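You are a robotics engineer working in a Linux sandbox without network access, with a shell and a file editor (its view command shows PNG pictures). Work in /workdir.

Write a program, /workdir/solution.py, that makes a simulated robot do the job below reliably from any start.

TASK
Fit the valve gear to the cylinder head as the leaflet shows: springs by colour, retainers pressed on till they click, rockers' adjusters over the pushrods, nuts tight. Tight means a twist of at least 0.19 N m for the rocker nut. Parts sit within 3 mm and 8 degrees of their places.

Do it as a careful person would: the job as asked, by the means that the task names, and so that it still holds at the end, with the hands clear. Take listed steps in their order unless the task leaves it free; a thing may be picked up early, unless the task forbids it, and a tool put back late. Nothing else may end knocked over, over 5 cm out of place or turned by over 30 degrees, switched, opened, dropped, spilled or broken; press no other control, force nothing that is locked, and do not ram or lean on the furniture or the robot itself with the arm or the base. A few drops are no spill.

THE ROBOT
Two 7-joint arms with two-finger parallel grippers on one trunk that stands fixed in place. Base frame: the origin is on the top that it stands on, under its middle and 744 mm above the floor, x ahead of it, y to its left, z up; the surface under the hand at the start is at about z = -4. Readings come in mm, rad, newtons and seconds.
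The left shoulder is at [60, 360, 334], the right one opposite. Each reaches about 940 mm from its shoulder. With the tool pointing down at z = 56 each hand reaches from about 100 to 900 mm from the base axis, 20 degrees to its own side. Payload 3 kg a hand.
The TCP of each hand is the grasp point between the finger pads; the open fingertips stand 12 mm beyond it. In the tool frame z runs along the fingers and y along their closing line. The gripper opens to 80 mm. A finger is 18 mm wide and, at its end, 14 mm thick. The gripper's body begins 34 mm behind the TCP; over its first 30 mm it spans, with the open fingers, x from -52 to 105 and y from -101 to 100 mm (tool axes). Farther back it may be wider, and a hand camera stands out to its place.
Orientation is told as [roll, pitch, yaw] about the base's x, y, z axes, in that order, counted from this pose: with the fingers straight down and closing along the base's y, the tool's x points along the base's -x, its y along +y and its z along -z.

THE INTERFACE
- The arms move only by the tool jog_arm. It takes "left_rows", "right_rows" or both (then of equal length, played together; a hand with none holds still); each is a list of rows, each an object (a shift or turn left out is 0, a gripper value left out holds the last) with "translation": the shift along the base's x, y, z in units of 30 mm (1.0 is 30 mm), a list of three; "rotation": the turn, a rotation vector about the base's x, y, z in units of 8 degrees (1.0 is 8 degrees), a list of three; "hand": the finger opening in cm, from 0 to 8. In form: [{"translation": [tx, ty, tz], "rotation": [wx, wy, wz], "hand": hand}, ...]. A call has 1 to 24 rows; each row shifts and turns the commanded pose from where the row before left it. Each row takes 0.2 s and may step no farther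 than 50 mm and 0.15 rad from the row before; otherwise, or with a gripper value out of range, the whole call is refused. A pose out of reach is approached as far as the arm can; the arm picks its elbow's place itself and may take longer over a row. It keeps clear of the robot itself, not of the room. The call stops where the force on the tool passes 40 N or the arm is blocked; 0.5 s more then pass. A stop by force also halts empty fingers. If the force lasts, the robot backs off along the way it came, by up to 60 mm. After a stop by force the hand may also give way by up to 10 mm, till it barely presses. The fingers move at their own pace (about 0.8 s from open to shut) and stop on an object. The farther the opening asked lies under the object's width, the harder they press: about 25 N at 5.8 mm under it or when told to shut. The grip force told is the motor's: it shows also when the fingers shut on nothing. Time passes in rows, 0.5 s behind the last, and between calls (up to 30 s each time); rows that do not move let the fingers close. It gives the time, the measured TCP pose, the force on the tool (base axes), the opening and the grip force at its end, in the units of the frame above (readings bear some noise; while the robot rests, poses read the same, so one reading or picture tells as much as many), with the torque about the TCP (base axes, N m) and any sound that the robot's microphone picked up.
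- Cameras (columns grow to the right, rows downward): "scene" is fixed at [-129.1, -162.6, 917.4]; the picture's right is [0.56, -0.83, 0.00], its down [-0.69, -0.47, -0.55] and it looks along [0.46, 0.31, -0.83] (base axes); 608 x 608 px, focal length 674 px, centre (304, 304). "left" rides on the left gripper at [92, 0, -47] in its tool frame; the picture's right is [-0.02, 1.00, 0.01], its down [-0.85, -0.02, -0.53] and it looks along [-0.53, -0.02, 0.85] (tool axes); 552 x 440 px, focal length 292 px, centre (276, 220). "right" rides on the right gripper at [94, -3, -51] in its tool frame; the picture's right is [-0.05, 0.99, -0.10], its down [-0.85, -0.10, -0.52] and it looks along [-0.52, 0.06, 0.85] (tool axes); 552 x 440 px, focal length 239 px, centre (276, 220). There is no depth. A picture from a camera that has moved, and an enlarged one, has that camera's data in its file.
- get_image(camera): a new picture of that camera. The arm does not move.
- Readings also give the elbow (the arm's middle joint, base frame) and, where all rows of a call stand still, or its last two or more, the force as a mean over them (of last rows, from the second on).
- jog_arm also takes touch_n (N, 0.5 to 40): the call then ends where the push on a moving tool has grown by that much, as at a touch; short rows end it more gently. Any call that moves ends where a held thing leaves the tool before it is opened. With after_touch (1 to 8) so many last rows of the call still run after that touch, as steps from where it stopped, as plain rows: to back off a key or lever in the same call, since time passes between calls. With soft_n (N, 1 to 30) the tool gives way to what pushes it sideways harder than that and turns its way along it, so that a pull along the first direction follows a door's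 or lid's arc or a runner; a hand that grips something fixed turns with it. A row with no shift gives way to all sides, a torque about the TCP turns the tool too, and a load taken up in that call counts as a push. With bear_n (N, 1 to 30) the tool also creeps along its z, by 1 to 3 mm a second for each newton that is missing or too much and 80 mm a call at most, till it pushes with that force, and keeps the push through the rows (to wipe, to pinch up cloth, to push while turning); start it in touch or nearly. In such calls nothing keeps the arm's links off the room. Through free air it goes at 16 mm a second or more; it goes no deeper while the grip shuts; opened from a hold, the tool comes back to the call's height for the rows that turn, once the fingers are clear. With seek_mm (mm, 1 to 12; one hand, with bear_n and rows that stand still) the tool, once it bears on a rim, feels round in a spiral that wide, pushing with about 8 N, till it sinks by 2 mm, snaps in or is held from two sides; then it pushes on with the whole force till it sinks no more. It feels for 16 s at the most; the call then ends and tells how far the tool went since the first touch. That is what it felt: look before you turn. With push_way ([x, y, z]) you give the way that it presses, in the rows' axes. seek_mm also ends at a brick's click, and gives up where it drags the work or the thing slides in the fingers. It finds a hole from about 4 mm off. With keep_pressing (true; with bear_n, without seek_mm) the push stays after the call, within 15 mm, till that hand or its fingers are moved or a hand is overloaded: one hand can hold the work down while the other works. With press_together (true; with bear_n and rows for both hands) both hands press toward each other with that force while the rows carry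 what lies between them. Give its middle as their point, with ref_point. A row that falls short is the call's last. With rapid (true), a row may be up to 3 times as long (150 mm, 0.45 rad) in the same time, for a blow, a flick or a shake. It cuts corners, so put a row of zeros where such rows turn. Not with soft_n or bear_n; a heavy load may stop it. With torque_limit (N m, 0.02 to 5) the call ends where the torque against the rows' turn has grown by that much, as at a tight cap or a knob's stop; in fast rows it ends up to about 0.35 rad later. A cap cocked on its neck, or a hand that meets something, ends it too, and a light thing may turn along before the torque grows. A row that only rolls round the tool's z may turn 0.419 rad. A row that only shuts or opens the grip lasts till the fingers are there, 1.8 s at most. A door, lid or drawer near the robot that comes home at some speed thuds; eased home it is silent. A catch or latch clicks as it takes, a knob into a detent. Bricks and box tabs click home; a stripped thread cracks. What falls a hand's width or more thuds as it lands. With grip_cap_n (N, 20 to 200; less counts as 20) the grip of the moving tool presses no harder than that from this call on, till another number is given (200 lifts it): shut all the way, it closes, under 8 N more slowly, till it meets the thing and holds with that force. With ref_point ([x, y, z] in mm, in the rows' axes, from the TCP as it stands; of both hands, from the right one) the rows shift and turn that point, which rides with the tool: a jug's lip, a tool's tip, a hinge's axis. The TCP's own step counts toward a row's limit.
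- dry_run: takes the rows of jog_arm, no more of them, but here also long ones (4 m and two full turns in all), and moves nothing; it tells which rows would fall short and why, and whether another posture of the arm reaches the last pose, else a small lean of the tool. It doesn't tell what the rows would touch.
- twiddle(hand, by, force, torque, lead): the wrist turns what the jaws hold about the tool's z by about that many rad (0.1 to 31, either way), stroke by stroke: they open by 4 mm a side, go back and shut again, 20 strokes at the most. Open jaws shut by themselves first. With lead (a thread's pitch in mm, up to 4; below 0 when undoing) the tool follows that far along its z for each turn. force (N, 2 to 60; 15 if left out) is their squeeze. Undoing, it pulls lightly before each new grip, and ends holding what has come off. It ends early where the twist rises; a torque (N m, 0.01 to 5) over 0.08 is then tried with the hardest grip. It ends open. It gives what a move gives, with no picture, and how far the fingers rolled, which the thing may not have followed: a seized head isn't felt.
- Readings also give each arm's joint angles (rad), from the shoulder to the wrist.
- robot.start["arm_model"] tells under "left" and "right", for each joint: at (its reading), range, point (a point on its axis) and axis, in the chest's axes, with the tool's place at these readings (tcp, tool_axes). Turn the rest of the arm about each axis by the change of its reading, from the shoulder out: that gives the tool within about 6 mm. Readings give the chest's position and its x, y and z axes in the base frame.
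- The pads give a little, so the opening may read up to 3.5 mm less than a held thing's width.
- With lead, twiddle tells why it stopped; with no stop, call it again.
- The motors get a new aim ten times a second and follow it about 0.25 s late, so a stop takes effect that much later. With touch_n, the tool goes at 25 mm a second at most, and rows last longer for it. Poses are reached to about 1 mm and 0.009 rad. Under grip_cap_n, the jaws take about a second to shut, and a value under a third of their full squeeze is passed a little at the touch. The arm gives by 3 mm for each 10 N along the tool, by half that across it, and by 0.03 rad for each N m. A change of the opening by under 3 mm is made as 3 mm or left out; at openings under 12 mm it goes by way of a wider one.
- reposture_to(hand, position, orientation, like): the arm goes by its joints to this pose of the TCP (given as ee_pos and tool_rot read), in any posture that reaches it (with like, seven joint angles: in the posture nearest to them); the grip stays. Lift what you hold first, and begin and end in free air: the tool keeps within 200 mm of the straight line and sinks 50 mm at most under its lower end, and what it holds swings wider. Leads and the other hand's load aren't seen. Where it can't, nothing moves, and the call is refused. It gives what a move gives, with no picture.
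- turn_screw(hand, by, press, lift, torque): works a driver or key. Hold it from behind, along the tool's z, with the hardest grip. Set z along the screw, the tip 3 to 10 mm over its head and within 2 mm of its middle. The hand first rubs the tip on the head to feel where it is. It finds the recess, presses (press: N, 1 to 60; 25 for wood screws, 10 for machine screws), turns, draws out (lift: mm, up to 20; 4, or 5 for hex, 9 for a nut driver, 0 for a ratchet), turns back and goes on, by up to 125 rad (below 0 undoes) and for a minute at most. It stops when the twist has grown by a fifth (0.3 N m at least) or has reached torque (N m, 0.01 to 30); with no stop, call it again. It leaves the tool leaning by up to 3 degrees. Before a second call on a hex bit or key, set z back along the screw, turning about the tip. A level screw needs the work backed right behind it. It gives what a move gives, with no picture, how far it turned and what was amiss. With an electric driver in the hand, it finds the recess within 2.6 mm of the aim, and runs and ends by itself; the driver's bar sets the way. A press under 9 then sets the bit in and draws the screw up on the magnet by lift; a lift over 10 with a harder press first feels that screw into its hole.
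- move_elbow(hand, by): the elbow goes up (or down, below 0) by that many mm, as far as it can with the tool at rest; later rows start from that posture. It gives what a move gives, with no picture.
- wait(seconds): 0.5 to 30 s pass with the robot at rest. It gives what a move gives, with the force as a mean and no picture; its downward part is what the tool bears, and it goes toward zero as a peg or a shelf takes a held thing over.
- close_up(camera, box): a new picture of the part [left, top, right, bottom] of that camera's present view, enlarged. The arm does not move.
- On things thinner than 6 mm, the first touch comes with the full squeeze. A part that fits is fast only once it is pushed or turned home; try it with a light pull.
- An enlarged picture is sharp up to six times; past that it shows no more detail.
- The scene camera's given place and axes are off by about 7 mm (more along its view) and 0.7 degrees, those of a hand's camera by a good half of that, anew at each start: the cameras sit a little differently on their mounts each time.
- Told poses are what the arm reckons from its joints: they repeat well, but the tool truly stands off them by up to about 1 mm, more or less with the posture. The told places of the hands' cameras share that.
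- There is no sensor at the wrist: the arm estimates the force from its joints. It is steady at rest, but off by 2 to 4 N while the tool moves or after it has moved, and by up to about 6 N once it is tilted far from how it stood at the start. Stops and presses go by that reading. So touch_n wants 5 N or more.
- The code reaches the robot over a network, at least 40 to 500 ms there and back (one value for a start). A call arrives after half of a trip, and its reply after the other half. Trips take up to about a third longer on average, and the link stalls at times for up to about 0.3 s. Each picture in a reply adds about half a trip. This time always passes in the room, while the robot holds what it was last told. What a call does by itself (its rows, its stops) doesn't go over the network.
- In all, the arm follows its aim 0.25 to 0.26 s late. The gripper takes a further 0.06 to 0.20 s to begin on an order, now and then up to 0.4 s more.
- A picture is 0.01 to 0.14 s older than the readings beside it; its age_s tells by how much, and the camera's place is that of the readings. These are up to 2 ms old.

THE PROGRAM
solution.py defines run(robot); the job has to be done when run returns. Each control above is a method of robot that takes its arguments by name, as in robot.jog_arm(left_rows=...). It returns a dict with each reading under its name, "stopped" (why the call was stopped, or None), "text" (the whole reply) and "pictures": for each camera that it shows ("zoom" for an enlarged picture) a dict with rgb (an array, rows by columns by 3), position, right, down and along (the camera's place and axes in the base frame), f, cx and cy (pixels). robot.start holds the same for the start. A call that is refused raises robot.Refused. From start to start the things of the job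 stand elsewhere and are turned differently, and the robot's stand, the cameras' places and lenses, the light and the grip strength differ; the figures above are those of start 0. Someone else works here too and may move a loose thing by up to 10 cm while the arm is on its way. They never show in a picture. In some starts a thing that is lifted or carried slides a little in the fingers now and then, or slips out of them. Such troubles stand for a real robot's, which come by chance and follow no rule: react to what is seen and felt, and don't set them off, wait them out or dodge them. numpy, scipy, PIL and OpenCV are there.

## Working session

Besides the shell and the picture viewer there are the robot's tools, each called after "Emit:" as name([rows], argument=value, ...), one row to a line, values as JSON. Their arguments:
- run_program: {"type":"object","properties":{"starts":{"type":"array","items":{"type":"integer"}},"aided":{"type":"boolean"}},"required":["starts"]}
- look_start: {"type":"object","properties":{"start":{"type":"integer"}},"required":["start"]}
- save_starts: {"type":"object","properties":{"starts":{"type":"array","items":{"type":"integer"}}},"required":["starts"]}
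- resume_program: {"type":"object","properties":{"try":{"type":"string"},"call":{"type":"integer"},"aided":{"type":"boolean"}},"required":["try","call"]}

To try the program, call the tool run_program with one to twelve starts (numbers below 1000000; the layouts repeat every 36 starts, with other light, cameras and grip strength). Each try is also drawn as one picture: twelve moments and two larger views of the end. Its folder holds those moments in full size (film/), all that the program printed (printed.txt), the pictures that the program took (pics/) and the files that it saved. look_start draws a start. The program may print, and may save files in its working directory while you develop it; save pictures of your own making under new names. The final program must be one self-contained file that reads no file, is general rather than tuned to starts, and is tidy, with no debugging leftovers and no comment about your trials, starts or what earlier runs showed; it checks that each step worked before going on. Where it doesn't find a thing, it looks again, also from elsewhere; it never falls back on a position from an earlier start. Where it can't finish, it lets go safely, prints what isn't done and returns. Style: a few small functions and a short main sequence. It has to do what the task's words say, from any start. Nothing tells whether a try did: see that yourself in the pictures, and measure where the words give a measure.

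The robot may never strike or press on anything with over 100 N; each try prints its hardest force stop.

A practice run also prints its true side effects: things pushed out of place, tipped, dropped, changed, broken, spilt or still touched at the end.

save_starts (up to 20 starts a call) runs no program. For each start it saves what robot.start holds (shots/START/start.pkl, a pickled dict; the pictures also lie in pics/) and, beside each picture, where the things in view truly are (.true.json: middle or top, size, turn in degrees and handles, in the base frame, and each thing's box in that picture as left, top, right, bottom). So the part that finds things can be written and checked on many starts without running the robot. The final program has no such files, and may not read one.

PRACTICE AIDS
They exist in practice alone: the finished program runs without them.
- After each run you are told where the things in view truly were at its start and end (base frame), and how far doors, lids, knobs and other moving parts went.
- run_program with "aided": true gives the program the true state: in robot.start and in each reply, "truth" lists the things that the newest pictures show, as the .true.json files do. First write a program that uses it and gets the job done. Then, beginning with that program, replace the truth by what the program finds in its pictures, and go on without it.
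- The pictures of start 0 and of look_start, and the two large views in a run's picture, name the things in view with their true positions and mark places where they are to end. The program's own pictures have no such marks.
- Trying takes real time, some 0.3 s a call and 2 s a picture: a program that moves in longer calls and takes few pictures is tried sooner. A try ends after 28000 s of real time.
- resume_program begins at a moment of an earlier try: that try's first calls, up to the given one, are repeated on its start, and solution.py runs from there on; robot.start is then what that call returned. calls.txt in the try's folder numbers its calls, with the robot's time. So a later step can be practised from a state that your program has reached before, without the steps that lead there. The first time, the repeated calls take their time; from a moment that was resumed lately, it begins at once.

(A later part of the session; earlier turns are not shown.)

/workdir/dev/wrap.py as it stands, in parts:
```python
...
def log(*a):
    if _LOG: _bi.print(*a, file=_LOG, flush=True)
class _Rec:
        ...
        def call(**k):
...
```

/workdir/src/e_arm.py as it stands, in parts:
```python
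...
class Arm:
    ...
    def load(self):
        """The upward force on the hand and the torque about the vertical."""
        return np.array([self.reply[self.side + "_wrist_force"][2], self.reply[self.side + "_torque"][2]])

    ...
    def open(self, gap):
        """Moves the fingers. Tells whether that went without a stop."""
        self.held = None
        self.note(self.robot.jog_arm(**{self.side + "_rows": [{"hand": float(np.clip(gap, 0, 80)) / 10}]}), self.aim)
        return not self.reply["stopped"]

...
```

Emit:
run_program(starts=[50,46,53,52], aided=true)

```text
start 50: the program ran to its end; ended at 2123 s after 1095 calls; force stops 20, the hardest at 59 N; side effects: none; picture: runs/038_start50/film.png
truly, at the start (base frame, mm): cylinder head middle [300.0, 138.0, 67.0], turned -101.0 degrees; red valve spring middle [385.0, 475.0, 27.0], turned 161.0 degrees; pushrod middle [458.0, 459.0, 49.0], turned -48.0 degrees; rocker arm middle [302.0, -105.0, 22.0], turned -40.0 degrees; blue valve spring middle [371.0, 301.0, 27.0], turned -23.0 degrees; pushrod middle [453.0, 411.0, 49.0], turned -38.0 degrees; rocker arm middle [221.0, -250.0, 10.0], turned -126.0 degrees; blue valve spring middle [351.0, 361.0, 27.0], turned 37.0 degrees; pushrod middle [448.0, 363.0, 49.0], turned 87.0 degrees; rocker arm middle [426.0, -169.0, 10.0], turned -180.0 degrees; red valve spring middle [384.0, 434.0, 27.0], turned 137.0 degrees; pushrod middle [443.0, 314.0, 49.0], turned -76.0 degrees; rocker arm middle [183.0, 10.0, 22.0], turned -90.0 degrees; spring retainer middle [342.0, 485.0, 15.0], turned -115.0 degrees; rocker nut middle [270.0, -43.0, 20.0], turned 57.0 degrees; spring retainer middle [250.0, 451.0, 15.0], turned 106.0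 degrees
truly, at the end (base frame, mm): cylinder head middle [302.0, 142.0, 67.0], turned -101.0 degrees; red valve spring middle [284.0, 222.0, 72.0], turned -28.0 degrees; pushrod middle [459.0, 460.0, 49.0], turned -48.0 degrees; rocker arm middle [302.0, -104.0, 22.0], turned -40.0 degrees; blue valve spring middle [274.0, 173.0, 72.0], turned -54.0 degrees; pushrod middle [453.0, 412.0, 49.0], turned -38.0 degrees; rocker arm middle [221.0, -250.0, 10.0], turned -126.0 degrees; blue valve spring middle [264.0, 123.0, 72.0], turned -148.0 degrees; pushrod middle [448.0, 364.0, 49.0], turned 87.0 degrees; rocker arm middle [426.0, -169.0, 10.0], turned -180.0 degrees; red valve spring middle [255.0, 74.0, 72.0], turned 33.0 degrees; pushrod middle [443.0, 316.0, 49.0], turned -76.0 degrees; rocker arm middle [184.0, 11.0, 22.0], turned -90.0 degrees; spring retainer middle [284.0, 222.0, 93.0], turned 68.0 degrees; rocker nut middle [270.0, -42.0, 20.0], turned 57.0 degrees; spring retainer middle [274.0, 173.0, 93.0], turned -10.0 degrees
Stopped, as retainer 4 could not be fitted. Not done:

start 46: the program ran to its end; ended at 1495 s after 746 calls; force stops 0; side effects: none; picture: runs/038_start46/film.png
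truly, at the start (base frame, mm): cylinder head middle [264.0, 85.0, 69.0], turned -88.0 degrees; red valve spring middle [268.0, 323.0, 26.0], turned 6.0 degrees; pushrod middle [384.0, 236.0, 49.0], turned 6.0 degrees; rocker arm middle [293.0, -161.0, 20.0], turned 8.0 degrees; blue valve spring middle [291.0, 383.0, 26.0], turned 97.0 degrees; pushrod middle [371.0, 287.0, 49.0], turned 138.0 degrees; rocker arm middle [152.0, -2.0, 10.0], turned 147.0 degrees; blue valve spring middle [294.0, 454.0, 26.0], turned 67.0 degrees; pushrod middle [358.0, 338.0, 49.0], turned -81.0 degrees; rocker arm middle [369.0, -162.0, 20.0], turned -173.0 degrees; red valve spring middle [277.0, 254.0, 26.0], turned 4.0 degrees; pushrod middle [344.0, 388.0, 49.0], turned 150.0 degrees; rocker arm middle [324.0, -305.0, 11.0], turned 16.0 degrees; rocker nut middle [197.0, -113.0, 18.0], turned -1.0 degrees; spring retainer middle [174.0, 390.0, 13.0], turned 153.0 degrees; rocker nut middle [248.0, -130.0, 18.0], turned 13.0 degrees
truly, at the end (base frame, mm): cylinder head middle [264.0, 85.0, 69.0], turned -88.0 degrees; red valve spring middle [231.0, 3.0, 74.0], turned 0.0 degrees; pushrod middle [384.0, 237.0, 49.0], turned 6.0 degrees; rocker arm middle [293.0, -161.0, 20.0], turned 8.0 degrees; blue valve spring middle [230.0, 57.0, 74.0], turned -12.0 degrees; pushrod middle [371.0, 287.0, 49.0], turned 138.0 degrees; rocker arm middle [152.0, -2.0, 10.0], turned 148.0 degrees; blue valve spring middle [228.0, 112.0, 74.0], turned -161.0 degrees; pushrod middle [358.0, 338.0, 49.0], turned -81.0 degrees; rocker arm middle [369.0, -162.0, 20.0], turned -173.0 degrees; red valve spring middle [227.0, 166.0, 74.0], turned 109.0 degrees; pushrod middle [344.0, 388.0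, 49.0], turned 150.0 degrees; rocker arm middle [324.0, -305.0, 11.0], turned 16.0 degrees; spring retainer middle [228.0, 112.0, 97.0], turned -162.0 degrees; rocker nut middle [197.0, -113.0, 18.0], turned -1.0 degrees; spring retainer middle [174.0, 390.0, 13.0], turned 153.0 degrees
Stopped, as retainer 3 could not be fitted. Not done:

start 53: the program ran to its end; ended at 6417 s after 3008 calls; force stops 0; side effects: none; picture: runs/038_start53/film.png
truly, at the start (base frame, mm): cylinder head middle [322.0, -172.0, 68.0], turned -73.0 degrees; red valve spring middle [333.0, 2.0, 28.0], turned -57.0 degrees; pushrod middle [397.0, 28.0, 49.0], turned -146.0 degrees; rocker arm middle [511.0, -507.0, 22.0], turned 50.0 degrees; blue valve spring middle [282.0, 139.0, 28.0], turned -8.0 degrees; pushrod middle [387.0, 76.0, 49.0], turned 79.0 degrees; rocker arm middle [427.0, -89.0, 22.0], turned -62.0 degrees; blue valve spring middle [346.0, 46.0, 28.0], turned -52.0 degrees; pushrod middle [376.0, 124.0, 49.0], turned 46.0 degrees; rocker arm middle [265.0, -484.0, 13.0], turned -59.0 degrees; red valve spring middle [292.0, 85.0, 28.0], turned 91.0 degrees; pushrod middle [366.0, 172.0, 49.0], turned -142.0 degrees; rocker arm middle [586.0, -526.0, 10.0], turned -45.0 degrees; spring retainer middle [147.0, 199.0, 4.0], turned -2.0 degrees; rocker nut middle [331.0, -362.0, 20.0], turned -118.0 degrees; spring retainer middle [187.0, 86.0, 16.0], turned -37.0 degrees
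truly, at the end (base frame, mm): cylinder head middle [348.0, -184.0, 68.0], turned -71.0 degrees; red valve spring middle [342.0, -267.0, 73.0], turned 60.0 degrees; pushrod middle [351.0, -102.0, 67.0], turned 142.0 degrees; rocker arm middle [321.0, -112.0, 107.0], turned -71.0 degrees; blue valve spring middle [309.0, -171.0, 73.0], turned 41.0 degrees; pushrod middle [402.0, -246.0, 67.0], turned 4.0 degrees; rocker arm middle [338.0, -161.0, 107.0], turned -71.0 degrees; blue valve spring middle [325.0, -220.0, 73.0], turned -46.0 degrees; pushrod middle [368.0, -150.0, 67.0], turned -35.0 degrees; rocker arm middle [354.0, -209.0, 107.0], turned -70.0 degrees; red valve spring middle [291.0, -123.0, 73.0], turned 115.0 degrees; pushrod middle [385.0, -198.0, 67.0], turned 133.0 degrees; rocker arm middle [371.0, -257.0, 107.0], turned -74.0 degrees; spring retainer middle [342.0, -267.0, 94.0], turned 90.0 degrees; rocker nut middle [355.0, -209.0, 122.0], turned -25.0 degrees; spring retainer middle [325.0, -219.0, 95.0], turned 62.0 degrees
Stopped, as nut 4 could not be fitted. Not done:

start 52: the program ran to its end; ended at 4952 s after 2691 calls; force stops 0; side effects: none; picture: runs/038_start52/film.png
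truly, at the start (base frame, mm): cylinder head middle [315.0, 89.0, 60.0], turned -85.0 degrees; red valve spring middle [373.0, 292.0, 21.0], turned 163.0 degrees; pushrod middle [423.0, 301.0, 42.0], turned -29.0 degrees; rocker arm middle [196.0, -263.0, 4.0], turned 3.0 degrees; blue valve spring middle [338.0, 338.0, 21.0], turned 63.0 degrees; pushrod middle [430.0, 348.0, 42.0], turned 83.0 degrees; rocker arm middle [427.0, -75.0, 16.0], turned -44.0 degrees; blue valve spring middle [371.0, 374.0, 21.0], turned 23.0 degrees; pushrod middle [438.0, 394.0, 42.0], turned 178.0 degrees; rocker arm middle [503.0, -204.0, 3.0], turned 66.0 degrees; red valve spring middle [317.0, 419.0, 21.0], turned 11.0 degrees; pushrod middle [445.0, 440.0, 42.0], turned 166.0 degrees; rocker arm middle [338.0, -270.0, 16.0], turned 51.0 degrees; rocker nut middle [271.0, -72.0, 14.0], turned -96.0 degrees; spring retainer middle [269.0, 373.0, 9.0], turned 45.0 degrees; rocker nut middle [224.0, -108.0, 14.0], turned -121.0 degrees
truly, at the end (base frame, mm): cylinder head middle [312.0, 117.0, 60.0], turned -86.0 degrees; red valve spring middle [275.0, 189.0, 64.0], turned 134.0 degrees; pushrod middle [342.0, 95.0, 59.0], turned -151.0 degrees; rocker arm middle [311.0, 94.0, 97.0], turned -86.0 degrees; blue valve spring middle [278.0, 140.0, 64.0], turned -76.0 degrees; pushrod middle [338.0, 143.0, 59.0], turned -17.0 degrees; rocker arm middle [308.0, 142.0, 97.0], turned -86.0 degrees; blue valve spring middle [282.0, 92.0, 64.0], turned 22.0 degrees; pushrod middle [335.0, 192.0, 59.0], turned 85.0 degrees; rocker arm middle [314.0, 45.0, 97.0], turned -86.0 degrees; red valve spring middle [285.0, 43.0, 64.0], turned 22.0 degrees; pushrod middle [345.0, 47.0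, 59.0], turned 21.0 degrees; rocker arm middle [305.0, 190.0, 96.0], turned -89.0 degrees; spring retainer middle [285.0, 42.0, 85.0], turned -39.0 degrees; rocker nut middle [305.0, 190.0, 111.0], turned 21.0 degrees; spring retainer middle [279.0, 140.0, 85.0], turned -29.0 degrees
Stopped, as nut 1 could not be fitted. Not done:
```

```bash
cd /workdir; cat > dev/p.sh <<'E'
for d in runs/$1_*; do echo "#### $d"; grep 'PRINT\|=====' $d/log.txt | sed 's/PRINT Trying again, as//; s/ call.*//' | cut -c1-70 | uniq -c | awk '{$1=$1};1' | awk '/=====/{h=$3" "$4" "$5;next}{if(h)printf "\n[%s] ",h;h="";printf "%s ",$0}END{print ""}' | grep . | cut -c1-${2:-600}; done
E
cat > dev/n.sh <<'E'
for d in runs/$1*; do echo "### $d"; awk '/===== nut 1/,0' $d/log.txt | grep '^twist\|^NUT (\|^top\|=====' | sed -E 's/^twist (-?[0-9]\.[0-9]{0,2}|None).*/\1/; s/^NUT \([0-9.]*, ([-0-9]*).*/<\1>/; s/^top.*/|/; s/ call.*/:/' | tr '\n' ' ' | sed 's/=====/\n/g' | cut -c1-${2:-400}; echo; done
E
sh dev/p.sh 038; sh dev/n.sh 038
```

```text
#### runs/038_start46
[red spring 1] 1 the part slipped out of the fingers. 1 stopped in row 4 (right hand): the held thing left the tool; the comm 1 the part was not where it had been seen. 
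[blue spring 3] 1 stopped in row 5 (left hand): the held thing left the tool; the comma 
[red spring 4] 1 the part was not where it had been seen. 
[retainer 3 ] 32 the place was out of reach. 1 PRINT Stopped, as retainer 3 could not be fitted. Not done: retainer 3 
#### runs/038_start50
[red spring 1] 1 the part was not where it had been seen. 
[red spring 4] 1 stopped in row 4 (left hand): the held thing left the tool; the comma 4 the part was not where it had been seen. 1 the grip missed. 2 the part was not where it had been seen. 
[retainer 2 ] 1 stopped in row 9 (left hand): the held thing left the tool; the comma 
[retainer 4 ] 1 the right arm fell short. 1 no free way was found. 1 the place was out of reach. 1 the grip missed. 1 stopped in row 10 (right hand): the held thing left the tool; the com 24 the retainer did not click. 1 PRINT Stopped, as retainer 4 could not be fitted. Not done: retainer 4 
#### runs/038_start52
[blue spring 2] 1 the part was not where it had been seen. 
[retainer 2 ] 2 the place was out of reach. 
[nut 1 ] 30 the nut did not come tight. 1 PRINT Stopped, as nut 1 could not be fitted. Not done: nut 1, nut 2, n 
#### runs/038_start53
[nut 3 ] 1 the nut did not come tight. 
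[nut 4 ] 28 the nut did not come tight. 1 PRINT Stopped, as nut 4 could not be fitted. Not done: nut 4 
### runs/038_start46

### runs/038_start50

### runs/038_start52

 nut 1: <36> | 0.06 <31> 0.1 <30> 0.08 <30> 0.12 <29> -0.01 <28> 0.09 <28> 0.06 <28> 0.14 <28> 0.02 <28> 0.15 <27> <27> | 0.17 <27> -0.08 <27> 0.16 <26> 0.17 <26> 0.0 <26> 0.16 <26> 0.11 <26> 0.04 <26> 0.11 <26> 0.11 <26> <26> | 0.04 <25> 0.08 <25> 0.12 <25> 0.11 <25> 0.12 <25> 0.15 <25> -0.03 <25> 0.06 <25> 0.16 <25> 0.09 <25> <25> | 0.06 <25> 0.16 <25> -0.01 <25> 0.06 <25> 0.03 <25> 0.03 <25> 0.

### runs/038_start53

 nut 1: | 0.16 0.21 0.04 0.29 0.13 0.10 0.21 0.29 0.29 
 nut 2: | 0.13 0.06 0.09 0.35 0.19 0.27 
 nut 3: <-25> | 0.26 <-25> 0.23 <-26> -0.04 <-27> 0.1 <-28> 0.13 <-28> 0.24 <-28> 0.04 <-29> 0.01 <-29> 0.09 <-29> 0.19 <-29> <-29> | -0.00 <-29> 0.36 <-30> 0.08 <-30> 0.22 <-30> 0.01 <-30> 0.21 <-30> 0.26 <-30> 0.16 <-30> 0.28 <-30> 
 nut 4: | 0.09 0.04 -0.03 0.08 0.07 0.10 0.1 0.1 0.16 0.11 | 0.04 0.11 0.02 0.02 -0.03 0.06 0.09 0.18 -0.00 0.12 | 0.08 0.08 0.05 0.14 0.08 0.09 0.1 0.22 0.13 0.06 | 0.04 0.04 0.08 0.15 0.09 0.15 0.0 0.2 0.15 0.12 | 0.16 0.15 0.1 0.13 0.07 -0.00 0.11 0.13 0.17 0.06 | 0.03 0.19 0.03 0.0 0.16 0.16 0.08 0.11 0.16 0.09 | 0.13 0.19 0.13 0.09 0.03 0.11 0.18 0.13 0.19 0.05 | 0.09 0.03 0.18 0.03 0.07 0.13
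```

```bash
cd /workdir && for r in 020 021; do echo "## $r"; grep -v "get_image\|close_up" runs/${r}_start0/log.txt | tail -42 | sed -E 's/stopped in row ([0-9]*) \([a-z ]*\):/STOP\1/; s/\(\[30[0-9.]*, 19[0-9.]*, 61.0\][^)]*\), //' | cut -c1-150; done
```

```text
## 020
  #57 jog r t=333.5 {'torque_limit': 0.25} [298.1, 125.3, 124.6] [0.0, 0.0, -2.791] F[0.6, 0.2, -0.3] Tz0.15 g22.4/24.8
  #58 jog r t=334.7  [298.1, 125.3, 124.5] [0.0, 0.0, -2.799] F[1.0, 0.3, -0.3] Tz-0.01 g31.2/0.0
  #59 jog r t=335.9  [298.1, 125.4, 124.5] [0.0, 0.0, -2.799] F[0.8, 0.9, -0.3] Tz-0.06 g22.4/25.5
     NUT [([303.0, 198.0, 62.0], -93.0, 0, [7.0, 116.0]), ([298.0, 126.0, 113.0], 13.0, 0, [104.0, 121.0])]
  #61 jog r t=340.4 {'torque_limit': 0.3} [298.0, 125.4, 124.5] [0.0, -0.002, -2.997] F[0.4, 0.3, 0.5] Tz0.15 g22.4/24.8
  #62 jog r t=342.1  [298.0, 125.4, 124.4] [0.0, -0.002, -2.998] F[0.1, 0.7, 0.3] Tz0.04 g31.5/0.0
  #63 jog r t=343.4  [298.0, 125.4, 124.4] [0.0, -0.002, -3.0] F[0.0, 0.5, 0.7] Tz0.08 g22.4/24.9
     NUT [([303.0, 198.0, 62.0], -93.0, 0, [7.0, 116.0]), ([298.0, 126.0, 113.0], 13.0, 0, [104.0, 121.0])]
  #65 jog r t=347.1 {'torque_limit': 0.35} [298.0, 125.3, 124.3] [0.0, -0.002, 3.088] F[0.5, 0.0, -0.2] Tz0.27 g22.0/24.8
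  #66 jog r t=348.3  [297.9, 125.3, 124.2] [0.0, -0.002, 3.086] F[0.6, 0.2, -0.9] Tz0.05 g31.2/0.0
  #67 jog r t=349.7  [298.5, 125.6, 124.2] [0.0, -0.002, 3.088] F[0.0, 2.5, -0.9] Tz0.08 g22.0/24.7
     NUT [([303.0, 198.0, 62.0], -93.0, 0, [7.0, 116.0]), ([298.0, 126.0, 113.0], 13.0, 0, [104.0, 121.0])]
  #69 jog r t=354.6 {'torque_limit': 0.4} [298.4, 125.6, 124.3] [0.002, 0.0, 2.885] F[0.1, -0.2, -0.6] Tz0.2 g22.4/24.8
  #70 jog r t=355.9  [298.4, 125.6, 124.2] [0.002, 0.0, 2.883] F[0.2, 0.1, -0.5] Tz0.03 g31.5/0.0
  #71 jog r t=357.1  [298.3, 125.4, 125.1] [0.002, 0.0, 2.883] F[0.4, 0.8, -1.0] Tz0.02 g22.4/24.6
     NUT [([298.0, 126.0, 113.0], 12.0, 0, [104.0, 121.0])]
free
  #73 jog r t=359.3  [298.3, 125.4, 125.0] [0.0, 0.0, 2.883] F[0.3, -0.1, -0.8] Tz0.0 g31.5/0.1
  #74 jog r t=362.1  [298.2, 125.7, 124.7] [0.003, 0.005, -2.382] F[-0.4, 1.7, -0.2] Tz0.01 g31.5/0.1
  #75 jog r t=363.1  [298.3, 125.8, 124.7] [0.0, -0.004, -2.384] F[-0.5, 1.8, -0.5] Tz0.0 g31.5/0.0
  #76 jog r t=364.1  [298.4, 125.7, 124.7] [0.001, -0.005, -2.386] F[-0.5, 1.7, -0.7] Tz-0.01 g31.5/0.1
  #77 jog r t=365.4 {'torque_limit': 0.05} [298.7, 125.4, 124.1] [-0.007, -0.003, -2.4] F[0.5, 1.3, -0.5] Tz0.06 g31.5/0.1 STOP3 the torque grew by th
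  #78 jog r t=366.6 {'torque_limit': 0.05} [298.7, 125.4, 124.0] [-0.007, -0.003, -2.423] F[0.3, 0.8, -0.2] Tz0.1 g31.5/0.1 STOP3 the torque grew by t
  #79 jog r t=369.5 {'torque_limit': 0.1} [298.5, 125.9, 123.8] [-0.007, -0.005, -2.616] F[0.6, 0.6, -0.7] Tz0.04 g31.5/0.0
  #80 jog r t=372.3 {'torque_limit': 0.1} [298.9, 125.5, 123.8] [-0.007, -0.005, -2.819] F[0.8, 1.8, -0.9] Tz-0.01 g31.5/0.1
  #81 jog r t=375.9 {'torque_limit': 0.1} [298.9, 125.4, 123.7] [-0.007, -0.007, -3.025] F[1.2, 1.6, -0.6] Tz0.02 g31.5/0.0
  #82 jog r t=379.9 {'torque_limit': 0.15} [299.3, 125.3, 123.9] [-0.009, -0.007, 3.06] F[0.0, 1.3, -1.3] Tz0.14 g31.5/0.1
  #83 jog r t=382.8 {'torque_limit': 0.15} [299.4, 125.3, 123.9] [-0.009, -0.009, 2.857] F[0.1, 1.5, -0.1] Tz0.07 g31.5/0.0
  #84 jog r t=385.6 {'torque_limit': 0.15} [299.1, 125.3, 123.8] [-0.003, -0.002, 2.662] F[-0.9, 1.2, -0.8] Tz0.06 g31.5/0.1
  #85 jog r t=386.6  [299.1, 125.3, 123.8] [-0.003, -0.002, 2.662] F[-0.9, 0.9, -0.5] Tz0.06 g31.5/0.0
  #86 jog r t=389.5  [298.7, 125.3, 124.1] [-0.007, -0.004, -2.386] F[0.7, 0.5, 0.1] Tz0.12 g31.5/0.1
  #87 jog r t=390.5  [297.9, 126.1, 124.6] [0.002, -0.004, -2.386] F[0.5, 0.0, 0.0] Tz0.05 g31.5/0.1
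  #88 jog r t=391.6  [297.8, 126.0, 124.7] [0.002, -0.004, -2.386] F[0.4, 0.0, 0.0] Tz0.05 g31.5/0.0
  #89 jog r t=392.8  [298.4, 125.4, 125.6] [0.003, 0.005, -2.386] F[1.0, -1.4, 1.6] Tz-0.05 g22.4/25.0
  #90 jog r t=394.4 {'bear_n': 10} [298.4, 125.4, 125.4] [0.002, 0.007, -2.386] F[-2.0, -4.2, 11.9] Tz-0.05 g22.4/24.7
  #91 jog r t=396.0 {'bear_n': 15} [298.8, 125.6, 124.4] [0.002, 0.007, -2.384] F[-1.9, -4.8, 13.7] Tz0.01 g22.4/25.3
  #92 jog r t=397.7 {'bear_n': 18} [299.1, 126.2, 122.1] [0.002, 0.005, -2.384] F[-0.4, -3.4, 15.2] Tz0.07 g22.8/25.1
  #93 jog r t=399.3 {'bear_n': 21} [299.2, 126.4, 121.3] [0.002, 0.005, -2.384] F[-1.6, -6.3, 21.0] Tz0.07 g22.4/24.5
  #94 jog r t=400.9 {'bear_n': 24} [299.3, 126.4, 121.3] [0.002, 0.007, -2.384] F[-2.6, -8.5, 25.9] Tz0.08 g22.4/25.1
  #95 jog r t=402.5 {'bear_n': 27} [299.3, 126.5, 121.2] [0.002, 0.007, -2.384] F[-2.7, -8.7, 26.1] Tz0.1 g22.4/24.8
  #96 jog r t=404.2 {'bear_n': 30} [299.3, 126.6, 121.2] [0.002, 0.007, -2.384] F[-3.1, -9.7, 28.4] Tz0.06 g22.4/25.1
cpu 0.88576299
## 021
  #37 jog r t=336.7  [296.7, 125.2, 137.1] [-0.004, -0.003, 1.134] F[0.6, -0.2, -2.0] Tz-0.06 g31.5/0.0 stops so far: 4, the hardest at 53 N
  #38 jog r t=337.7  [296.7, 125.1, 137.0] [-0.002, -0.003, 1.134] F[0.7, 0.0, -1.9] Tz-0.07 g31.5/0.2 stops so far: 4, the hardest at 53 N
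  #39 jog r t=338.9  [298.2, 125.5, 150.0] [-0.009, 0.002, 1.002] F[0.5, 1.2, -0.1] Tz-0.12 g31.5/0.1 stops so far: 4, the hardest at 53 N
  #40 jog r t=340.4  [297.9, 126.3, 127.7] [0.0, 0.0, 1.003] F[0.2, 0.6, 0.7] Tz0.19 g31.5/0.1 stops so far: 4, the hardest at 53 N
  #41 jog r t=341.4  [297.7, 125.8, 124.6] [0.0, -0.002, 1.003] F[0.4, 1.2, 0.9] Tz0.16 g31.5/0.1 stops so far: 4, the hardest at 53 N
  #42 jog r t=342.8  [298.2, 125.4, 124.7] [-0.002, 0.0, 1.003] F[2.7, -0.5, 0.9] Tz0.11 g22.4/25.4 stops so far: 4, the hardest at 53 N
  #43 jog r t=344.4  [297.9, 126.6, 125.1] [-0.002, 0.0, 2.503] F[3.8, 2.2, -0.8] Tz-0.16 g22.4/24.9 stops so far: 4, the hardest at 53 N
  #44 jog r t=346.5  [297.9, 126.5, 125.1] [-0.002, 0.0, 2.503] F[1.1, 0.5, -0.7] Tz-0.01 g31.5/0.1 stops so far: 4, the hardest at 53 N
loosened
     NUT [([303.0, 199.0, 62.0], -93.0, 0, [7.0, 116.0]), ([298.0, 126.0, 113.0], -4.0, 0, [104.0, 121.0])]
TOP 19
  #46 jog r t=348.0  [298.4, 124.7, 149.9] [-0.002, 0.0, 2.503] F[0.0, 1.2, -1.9] Tz-0.08 g31.5/0.1 stops so far: 4, the hardest at 53 N
  #47 jog r t=349.3  [298.4, 124.8, 149.6] [-0.002, 0.0, 2.503] F[0.1, 1.2, -1.7] Tz-0.08 g18.6/0.0 stops so far: 4, the hardest at 53 N
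  #48 jog r t=350.7  [298.3, 124.8, 149.7] [-0.002, 0.002, 2.8] F[0.9, 0.6, -0.7] Tz0.07 g18.6/0.1 stops so far: 4, the hardest at 53 N
  #49 jog r t=351.9  [297.6, 125.5, 138.5] [-0.002, 0.002, 2.798] F[-0.7, 1.5, 0.1] Tz0.26 g18.6/0.2 stops so far: 4, the hardest at 53 N
  #50 jog r t=352.9  [299.0, 125.2, 135.3] [0.005, -0.003, 2.796] F[0.0, 2.1, -0.9] Tz0.26 g18.6/0.1 stops so far: 4, the hardest at 53 N
  #51 jog r t=354.6 {'bear_n': 30} [298.9, 126.2, 133.4] [0.0, -0.002, 2.798] F[-3.9, -9.7, 30.3] Tz0.23 g18.2/0.1 stops so far: 4, the hardest at 53 
  #52 jog r t=357.0 {'bear_n': 30} [303.5, 125.1, 133.3] [0.005, -0.002, 2.002] F[6.3, -10.9, 28.9] Tz0.39 g18.2/0.1 stops so far: 4, the hardest at 5
     NUT [([298.0, 126.0, 112.0], -6.0, 0, [104.0, 121.0])]
  #54 jog r t=359.9 {'bear_n': 30} [302.4, 124.8, 133.2] [0.011, -0.003, 1.204] F[3.8, -14.0, 31.8] Tz0.12 g16.7/0.0 stops so far: 4, the hardest at 5
     NUT [([298.0, 126.0, 112.0], -8.0, 0, [104.0, 121.0])]
  #56 jog r t=362.8 {'bear_n': 30} [301.9, 127.3, 133.6] [0.01, -0.007, 0.398] F[2.3, -4.9, 28.6] Tz0.16 g18.6/0.7 stops so far: 4, the hardest at 53 
     NUT [([298.0, 127.0, 112.0], -8.0, 0, [104.0, 121.0])]
  #58 jog r t=365.4  [301.7, 127.4, 134.0] [0.01, -0.009, 0.398] F[-0.3, 1.2, -0.1] Tz0.27 g31.5/0.1 stops so far: 4, the hardest at 53 N
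  #59 jog r t=366.4  [295.0, 123.9, 135.3] [-0.002, 0.007, 0.398] F[1.4, 0.7, -0.2] Tz0.28 g31.5/0.1 stops so far: 4, the hardest at 53 N
Traceback (most recent call last):
  File "solution.py", line 645, in run
    _real_run(_Rec(robot))
    ~~~~~~~~~^^^^^^^^^^^^^
  File "solution.py", line 604, in run
    loosen()
    ~~~~~~^^
  File "solution.py", line 599, in loosen
    R.open(31); go(1.0); R.open(0); roll(R,-1.5,4); R.open(31); log('loosened'); nut(R)
                ~~^^^^^
  File "solution.py", line 597, in go
    R.follow([at(yaw_of(R.pose),150)]); R.open(gap); R.follow([at(yaw,150)]); R.follow([at(yaw,z+3)],10); R.follow([at(yaw,z)])
    ~~~~~~~~^^^^^^^^^^^^^^^^^^^^^^^^^^
  File "solution.py", line 549, in follow
    raise Trouble(f"the {self.side} arm fell short")
<run_path>.Trouble: the right arm fell short
```

```bash
cd /workdir && awk '/===== nut 1/,0' runs/038_start52/log.txt | grep " twi " | cut -c1-230 | tail -3;  awk '/===== nut 1/,0' runs/038_start52/log.txt | grep -m1 -A22 '^top' | grep -v close_up | sed 's/stopped in row \([0-9]*\) ([a-z ]*):/STOP\1/' | cut -c1-140; for r in 037_start37 038_start52 038_start53 038_start50 034_start44 034_start48; do grep -o " g2[0-9.]*/[0-9.]*" runs/$r/log.txt | cut -d/ -f2 | sort -n | tail -1; done
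```

```text
  #2507 twi r t=4621.3 {'by': 3.6, 'lead': 1.1223670242830974, 'torque': 0.12} [306.2, 187.5, 123.1] [0.0, 0.003, -3.056] F[0.7, 0.9, -1.2] Tz-0.05 g35.4/0.1 fingers rolled: 0.0 strokes: 2 stopped: the twist at the wrist rose to t
  #2569 twi r t=4734.1 {'by': 3.6, 'lead': 1.1223670242830974, 'torque': 0.12} [305.5, 188.4, 122.7] [0.0, 0.004, -3.056] F[0.8, 0.0, 0.8] Tz0.05 g35.4/0.1 fingers rolled: 0.0 strokes: 2 stopped: the twist at the wrist rose to the
  #2631 twi r t=4847.1 {'by': 3.6, 'lead': 1.1223670242830974, 'torque': 0.12} [305.1, 189.3, 123.0] [0.0, 0.003, -3.063] F[0.3, 1.0, -0.6] Tz0.03 g35.4/0.1 fingers rolled: 0.0 strokes: 2 stopped: the twist at the wrist rose to th
top [-0.03  0.09  0.9 ]
  #839 jog r t=1565.6  [309.1, 161.1, 133.9] [-0.002, 0.003, -3.06] F[1.3, -0.7, 1.0] Tz-0.04 g16.4/0.1
  #840 jog r t=1568.4  [308.6, 161.4, 131.5] [-0.002, 0.005, -3.06] F[-2.4, -4.7, 17.2] Tz0.03 g16.4/0.1
  #841 jog r t=1571.6 {'torque_limit': 0.5} [311.6, 161.6, 131.4] [-0.002, 0.005, 2.824] F[4.5, -4.6, 25.3] Tz0.21 g16.6/2.2
  #842 jog r t=1573.0  [308.4, 160.7, 132.8] [-0.002, 0.003, 2.824] F[1.2, -0.4, -0.8] Tz0.15 g16.4/0.0
twist 0.06
NUT (111.0, 31.0)
  #844 jog r t=1574.4  [308.7, 161.4, 134.3] [0.002, -0.002, 3.091] F[-0.6, 0.0, -0.4] Tz0.08 g16.4/0.1
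  #845 jog r t=1577.2  [309.1, 161.8, 131.3] [0.0, 0.0, 3.089] F[-1.2, -3.6, 14.3] Tz0.15 g16.1/0.2
  #846 jog r t=1580.4 {'torque_limit': 0.5} [312.0, 162.2, 131.2] [0.002, -0.002, 2.695] F[4.2, -3.3, 21.9] Tz0.16 g16.4/0.5
  #847 jog r t=1581.8  [308.9, 160.7, 133.7] [0.004, -0.005, 2.695] F[0.0, -0.5, -0.4] Tz0.06 g16.4/0.0
twist 0.1
NUT (111.0, 30.0)
  #849 jog r t=1583.1  [308.8, 161.1, 134.1] [-0.003, 0.0, 2.96] F[1.5, -0.4, 0.3] Tz0.06 g16.4/0.1
  #850 jog r t=1585.9  [309.6, 161.4, 131.3] [-0.003, 0.002, 2.958] F[-1.4, -5.2, 15.3] Tz0.06 g16.4/1.5
  #851 jog r t=1589.1 {'torque_limit': 0.5} [312.3, 161.4, 131.2] [-0.003, 0.0, 2.564] F[3.6, -6.1, 23.6] Tz0.09 g16.6/2.0
  #852 jog r t=1590.5  [308.9, 161.6, 134.1] [-0.005, -0.002, 2.564] F[0.2, -0.4, 0.5] Tz0.01 g16.4/0.1
twist 0.08
NUT (111.0, 30.0)
  #854 jog r t=1591.8  [308.9, 160.5, 134.1] [0.0, 0.005, 2.831] F[1.5, 0.0, 0.0] Tz0.16 g16.4/0.0
43.6
39.7
38.7
35.0
31.0
26.6
```

```bash
cd /workdir && for r in 037_start37 038_start52 038_start53 034_start44; do echo $r $(grep -o " g2[0-9.]*/[23][0-9.]\{3\}" runs/$r/log.txt | cut -d/ -f2 | sort -n | awk '{a[NR]=$1} END {print NR,a[int(NR*.1)],a[int(NR/2)],a[int(NR*.9)]}'); grep -m2 -A1 -E " g[0-9.]*/(3[0-9]|4[0-9])\." runs/$r/log.txt | sed -E 's/stopped in row ([0-9]*) \([a-z ]*\):/STOP\1/' | cut -c1-170; done; awk '/===== nut 1/,0' runs/037_start37/log.txt | grep "torque_limit" -B1 | grep -v '^--' | sed -E 's/stopped in row ([0-9]*) .*/STOP\1/; s/.*t=[0-9.]* //' | paste - - | cut -c1-200 | head -20
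```

```text
037_start37 0
  #4 jog l t=9.7  [450.3, 321.4, 370.3] [0.0, -0.002, 0.0] F[1.4, 0.3, -0.3] Tz0.01 g0.0/30.0
  #5 jog l t=12.1  [334.8, 530.8, 260.3] [-0.009, 0.552, -0.004] F[2.5, -1.5, -1.9] Tz-0.28 g0.0/30.1
  #6 get_image l
038_start52 120 38.7 39.0 39.4
  #28 jog r t=40.0  [334.8, -530.1, 260.0] [0.0, 0.551, 0.005] F[-1.7, -0.2, -1.2] Tz0.25 g0.0/30.5
  #29 get_image r
  #30 jog r t=41.0  [356.5, -530.1, 260.1] [0.002, 0.551, 0.003] F[-0.9, -1.4, -1.1] Tz0.14 g0.0/30.6
  #31 get_image r
038_start53 141 37.6 38.0 38.4
  #12 jog l t=21.7  [396.7, 379.9, 259.7] [0.003, 0.549, 0.0] F[-1.2, -0.6, 1.9] Tz-0.09 g0.0/30.1
  #13 get_image l
--
  #93 jog l t=206.4  [292.2, 84.1, 45.0] [0.0, 0.002, -0.34] F[-0.9, 0.0, 2.7] Tz0.01 g22.3/37.7
gap 22.3 23.3 23.3 [ 0.02 -0.16 -0.2 ]
034_start44 175 29.6 30.0 30.4
  #111 jog r t=207.4 {'touch_n': 6} [265.3, 125.4, 118.0] [0.0, -0.021, -0.07] F[0.7, -1.6, -1.4] Tz-0.15 g24.2/30.6
  #112 jog r t=211.5 {'touch_n': 6} [265.7, 125.6, 97.6] [0.0, -0.021, -0.07] F[-0.2, -0.8, 0.1] Tz-0.16 g24.2/30.0 STOP16 the force on the tool changed by as much as was
short [ 0.37  0.04 -0.45]
 [299.9, 209.7, 141.1] [0.002, 0.0, -2.92] F[-3.9, -7.8, 19.4] Tz0.09 g12.6/0.1	{'torque_limit': 0.3} [300.6, 211.3, 141.2] [0.002, 0.002, 3.013] F[0.5, -4.3, 18.2] Tz0.09 g12.9/2.9
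 [300.6, 210.1, 141.2] [0.002, 0.002, -2.924] F[-3.1, -8.3, 20.7] Tz-0.02 g12.6/0.2	{'torque_limit': 0.28} [303.2, 211.1, 141.1] [0.0, 0.002, 3.007] F[3.6, -4.4, 17.7] Tz0.04 g12.9/1.1
 [300.0, 209.8, 141.1] [0.0, 0.0, -2.918] F[-3.1, -7.8, 19.4] Tz-0.11 g13.3/3.0	{'torque_limit': 0.26} [300.2, 211.4, 141.5] [0.002, 0.0, -3.02] F[0.1, 0.5, -0.3] Tz-0.09 g12.6/0.0 STOP4
 [300.0, 210.0, 141.1] [0.001, 0.002, -2.922] F[-2.1, -7.4, 18.2] Tz0.1 g12.6/0.2	{'torque_limit': 0.25} [302.1, 210.7, 141.0] [0.002, 0.003, 3.007] F[3.1, -4.3, 17.6] Tz0.04 g12.9/2.3
 [300.7, 210.8, 141.1] [0.002, 0.0, -2.916] F[-3.1, -4.4, 17.8] Tz-0.08 g12.6/0.0	{'torque_limit': 0.24} [303.6, 211.1, 141.2] [0.002, 0.0, 3.007] F[3.4, -3.6, 17.3] Tz-0.01 g12.9/2.0
 [299.9, 210.2, 141.2] [0.0, 0.003, -2.922] F[-3.3, -6.4, 16.9] Tz-0.06 g13.3/2.0	{'torque_limit': 0.23} [302.5, 209.8, 141.3] [-0.002, 0.007, 3.007] F[2.8, -5.3, 17.8] Tz0.11 g13.3/3.0
 [299.9, 210.6, 141.2] [0.002, 0.002, -2.92] F[-1.4, -5.3, 19.3] Tz-0.14 g12.6/0.1	{'torque_limit': 0.22} [300.0, 210.8, 141.4] [0.002, 0.003, -2.998] F[-0.4, -0.9, -1.0] Tz-0.06 g12.6/0.1 STOP3
 [300.1, 210.8, 141.2] [0.002, 0.002, -2.922] F[-2.1, -7.1, 19.6] Tz0.01 g13.3/3.2	{'torque_limit': 0.21} [301.5, 211.5, 141.3] [0.002, 0.002, 3.061] F[0.1, 0.5, 0.8] Tz-0.13 g12.6/0.0 STOP9
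 [298.5, 157.8, 141.9] [0.0, -0.003, 0.746] F[-7.2, 7.8, 28.1] Tz-0.09 g12.6/0.0	{'torque_limit': 0.3} [298.6, 157.9, 142.2] [0.0, -0.002, 0.639] F[1.3, -1.0, 0.8] Tz-0.03 g12.6/0.0 STOP4
 [298.7, 157.5, 141.7] [-0.002, -0.002, 0.747] F[-7.3, 6.8, 29.3] Tz-0.08 g12.6/0.7	{'torque_limit': 0.28} [298.8, 157.4, 141.9] [0.0, 0.0, 0.719] F[0.8, -0.7, -0.9] Tz0.02 g12.6/0.5 STOP3
 [298.4, 157.5, 141.7] [-0.002, -0.002, 0.743] F[-7.1, 6.1, 28.4] Tz0.01 g12.6/0.0	{'torque_limit': 0.26} [298.6, 157.4, 142.0] [0.0, 0.0, 0.73] F[4.2, -2.0, 0.5] Tz0.02 g12.6/0.3 STOP3
 [296.7, 103.9, 141.9] [0.0, -0.002, 0.227] F[-5.2, 6.9, 23.2] Tz-0.06 g12.6/0.1	{'torque_limit': 0.3} [296.7, 103.8, 142.1] [0.0, 0.0, 0.15] F[0.7, -0.2, -1.7] Tz0.01 g12.6/0.0 STOP3
 [296.7, 103.7, 141.7] [0.0, -0.002, 0.218] F[-5.3, 6.2, 24.4] Tz-0.09 g12.6/0.0	{'torque_limit': 0.28} [296.7, 103.5, 141.8] [0.0, 0.0, 0.194] F[-10.3, 5.2, 27.7] Tz-0.02 g12.6/0.1 STOP3
 [296.5, 103.6, 141.8] [0.0, -0.002, 0.218] F[-4.6, 7.4, 28.4] Tz-0.02 g12.6/0.0	{'torque_limit': 0.26} [296.6, 103.5, 141.9] [0.0, 0.0, 0.213] F[1.9, -1.4, 1.6] Tz-0.02 g12.6/0.1 STOP2
 [294.3, 50.7, 141.9] [0.0, -0.002, -0.04] F[-5.1, 6.2, 22.0] Tz-0.18 g12.9/0.1	{'torque_limit': 0.3} [294.4, 50.6, 142.4] [0.0, -0.002, -0.118] F[0.9, -2.0, -0.4] Tz0.07 g12.9/0.0 STOP3
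 [294.5, 50.0, 141.8] [0.0, -0.002, -0.043] F[-4.4, 7.4, 22.9] Tz-0.08 g12.9/0.0	{'torque_limit': 0.28} [294.5, 49.8, 142.0] [0.0, 0.0, -0.066] F[2.8, -0.1, 1.5] Tz-0.01 g12.9/0.2 STOP3
 [294.3, 49.6, 141.7] [0.0, -0.002, -0.035] F[-6.2, 7.6, 28.3] Tz0.09 g12.9/0.0	{'torque_limit': 0.26} [294.2, 48.8, 141.8] [0.0, -0.002, -0.398] F[-10.8, 0.3, 24.9] Tz0.08 g12.6/0.0
 [294.0, 50.0, 141.6] [0.0, -0.002, -0.044] F[-5.2, 7.3, 24.9] Tz-0.17 g12.9/0.1	{'torque_limit': 0.25} [294.2, 49.5, 141.8] [0.0, 0.0, -0.07] F[1.3, -2.0, 2.1] Tz0.0 g12.9/0.1 STOP3
```

```bash
cd /workdir && for d in runs/0[23]*; do [ -f $d/log.txt ] && echo ${d##*start} $(grep -o " g0.0/[0-9.]*" $d/log.txt | cut -d/ -f2 | sort -n | awk '$1>10{a[++n]=$1} END {print a[int(n/2)]}') $(grep -oE " g(1[5-9]|2[0-9])\.[0-9]/[0-9.]*" $d/log.txt | cut -d/ -f2 | sort -n | awk '$1>15{a[++n]=$1} END {print a[int(n/2)]}'); done | awk 'NF>1{if(NF>=n[$1]){n[$1]=NF;v[$1]=$NF (NF==3?"*":"")}} END{for(k in v) print v[k],k}' | sort -n | tr '\n' ';'
```

```text
18.5 60;19.5 66;19.6 41;20.4 59;20.6 65;21.5 62;21.5 71;21.7 67;22.0 47;22.6 57;23.7 40;23.9 42;24.0 64;24.9 55;25.0 0;25.0* 39;25.9 43;26.0* 2;26.0* 48;26.1 68;26.2 51;26.9* 13;27.5 56;27.7 45;28.0* 10;28.1 58;28.6 61;30.0* 1;30.0* 36;30.0* 44;30.2 70;31.0* 38;32.0* 27;32.3 54;33.0* 46;34.0* 50;38.0* 53;39.0* 52;40.1* 7;42.1* 69;43.0* 37;44.0* 49;
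```

```bash
cd /workdir && awk '/===== retainer 3/,0' runs/038_start46/log.txt | grep "PICK\|dry_run" | cut -c1-250 | sed 's/PICK retainer 3//; s/lean 0.0//' | head -12; awk '/===== retainer 3/,0' runs/038_start46/log.txt | grep "PICK" | sed 's/ held.*//; s/.*left//' | sort | uniq -c;  awk '/===== retainer 2/,/===== retainer 3/' runs/038_start52/log.txt | grep "PICK\|dry_run" | cut -c1-250; python3 - <<'E'
import pickle
f=open('/workdir/runs/038_start46/replies.pkl','rb'); c=0
while c<3:
    n,name,k,o=pickle.load(f)
    if 'left_joint angles' in o: q=o['left_joint angles']
    if name=='dry_run' and 'short' in o['text']: print(n,q,len(k['left_rows']),o['text']); c+=1
E
```

```text
 right [177.63 300.2   13.36]  hand z [0.71 0.26 0.65] gap 38 held [  5.85   0.   -11.03] 0.86
  #523 dry_run r right hand would fall short: row 2, 3 (row 2: the arm would meet the robot's body; short by 99.0 mm and 0.0 rad; another posture of the arm reaches th
 left [177.63 300.2   13.36]  hand z [0.71 0.26 0.65] gap 38 held [  5.85   0.   -11.03] 0.86
  #527 dry_run l left hand would fall short: row 3 (row 3: the arm would meet the robot's body; short by 31.0 mm and 0.0 rad; another posture of the arm reaches the la
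 right [177.63 300.2   13.36]  hand z [ 0.27 -0.12  0.96] gap 38 held [ -2.39   0.   -13.73] 0.3
  #536 dry_run r right hand would fall short: row 2, 3 (row 2: the arm would meet the robot's body; short by 38.0 mm and 0.0 rad; no clear posture reaches the last pos
 right [177.63 300.2   13.36]  hand z [ 0.29 -0.05  0.96] gap 38 held [ -2.39  -0.   -13.73] 0.3
  #539 dry_run r right hand would fall short: row 2, 3 (row 2: the arm would meet the robot's body; short by 39.0 mm and 0.0 rad; no clear posture reaches the last pos
 right [177.63 300.2   13.36]  hand z [0.67 0.25 0.7 ] gap 38 held [  5.46   0.   -11.31] 0.8
  #543 dry_run r right hand would fall short: row 2, 3 (row 2: the arm would meet the robot's body; short by 100.0 mm and 0.0 rad; another posture of the arm reaches t
 left [177.63 300.2   13.36]  hand z [0.67 0.25 0.7 ] gap 38 held [  5.46   0.   -11.31] 0.8
  #551 dry_run l left hand would fall short: row 2, 3 (row 2: joint 4 at its end (1 is at the shoulder); short by 4.0 mm and 0.0 rad; another posture of the arm reache
      5  [177.63 300.2   13.36] lean 0.0 hand z [0.67 0.25 0.7 ] gap 38
      3  [177.63 300.2   13.36] lean 0.0 hand z [0.71 0.26 0.65] gap 38
      3  [177.63 300.2   13.36] lean 0.0 hand z [0.74 0.28 0.61] gap 38
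      5 PICK retainer 3 right [177.63 300.2   13.36] lean 0.0 hand z [ 0.27 -0.12  0.96] gap 38
      5 PICK retainer 3 right [177.63 300.2   13.36] lean 0.0 hand z [ 0.29 -0.05  0.96] gap 38
      5 PICK retainer 3 right [177.63 300.2   13.36] lean 0.0 hand z [0.67 0.25 0.7 ] gap 38
      3 PICK retainer 3 right [177.63 300.2   13.36] lean 0.0 hand z [0.71 0.26 0.65] gap 38
      3 PICK retainer 3 right [177.63 300.2   13.36] lean 0.0 hand z [0.74 0.28 0.61] gap 38
PICK retainer 2 right [227.84 344.99   9.25] lean 0.0 hand z [0. 0. 1.] gap 35 held [-0.    0.   -9.66] 0.0
  #301 dry_run r right hand would fall short: row 2 (row 2: the arm would meet the other arm; short by 140.0 mm and 0.0 rad; another posture of the arm reaches the las
PICK retainer 2 right [227.84 344.99   9.25] lean 0.0 hand z [0. 0. 1.] gap 35 held [-0.    0.   -9.66] 0.0
  #305 dry_run r right hand would fall short: row 2 (row 2: the arm would meet the other arm; short by 140.0 mm and 0.0 rad; another posture of the arm reaches the las
PICK retainer 2 left [268.95 373.38   9.97] lean 0.0 hand z [0.53 0.2  0.83] gap 35 held [  4.24   0.   -12.2 ] 0.6
  #316 dry_run l every row is in reach
  #329 dry_run l every row is in reach
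PICK retainer 2 left [ 388.88 -186.1     9.5 ] lean 0.0 hand z [0. 0. 1.] gap 35 held [ 0.    0.   -9.66] 0.0
  #342 dry_run l every row is in reach
  #356 dry_run l every row is in reachTraceback (most recent call last):
  File "<stdin>", line 6, in <module>
KeyError: 'left_rows'
```

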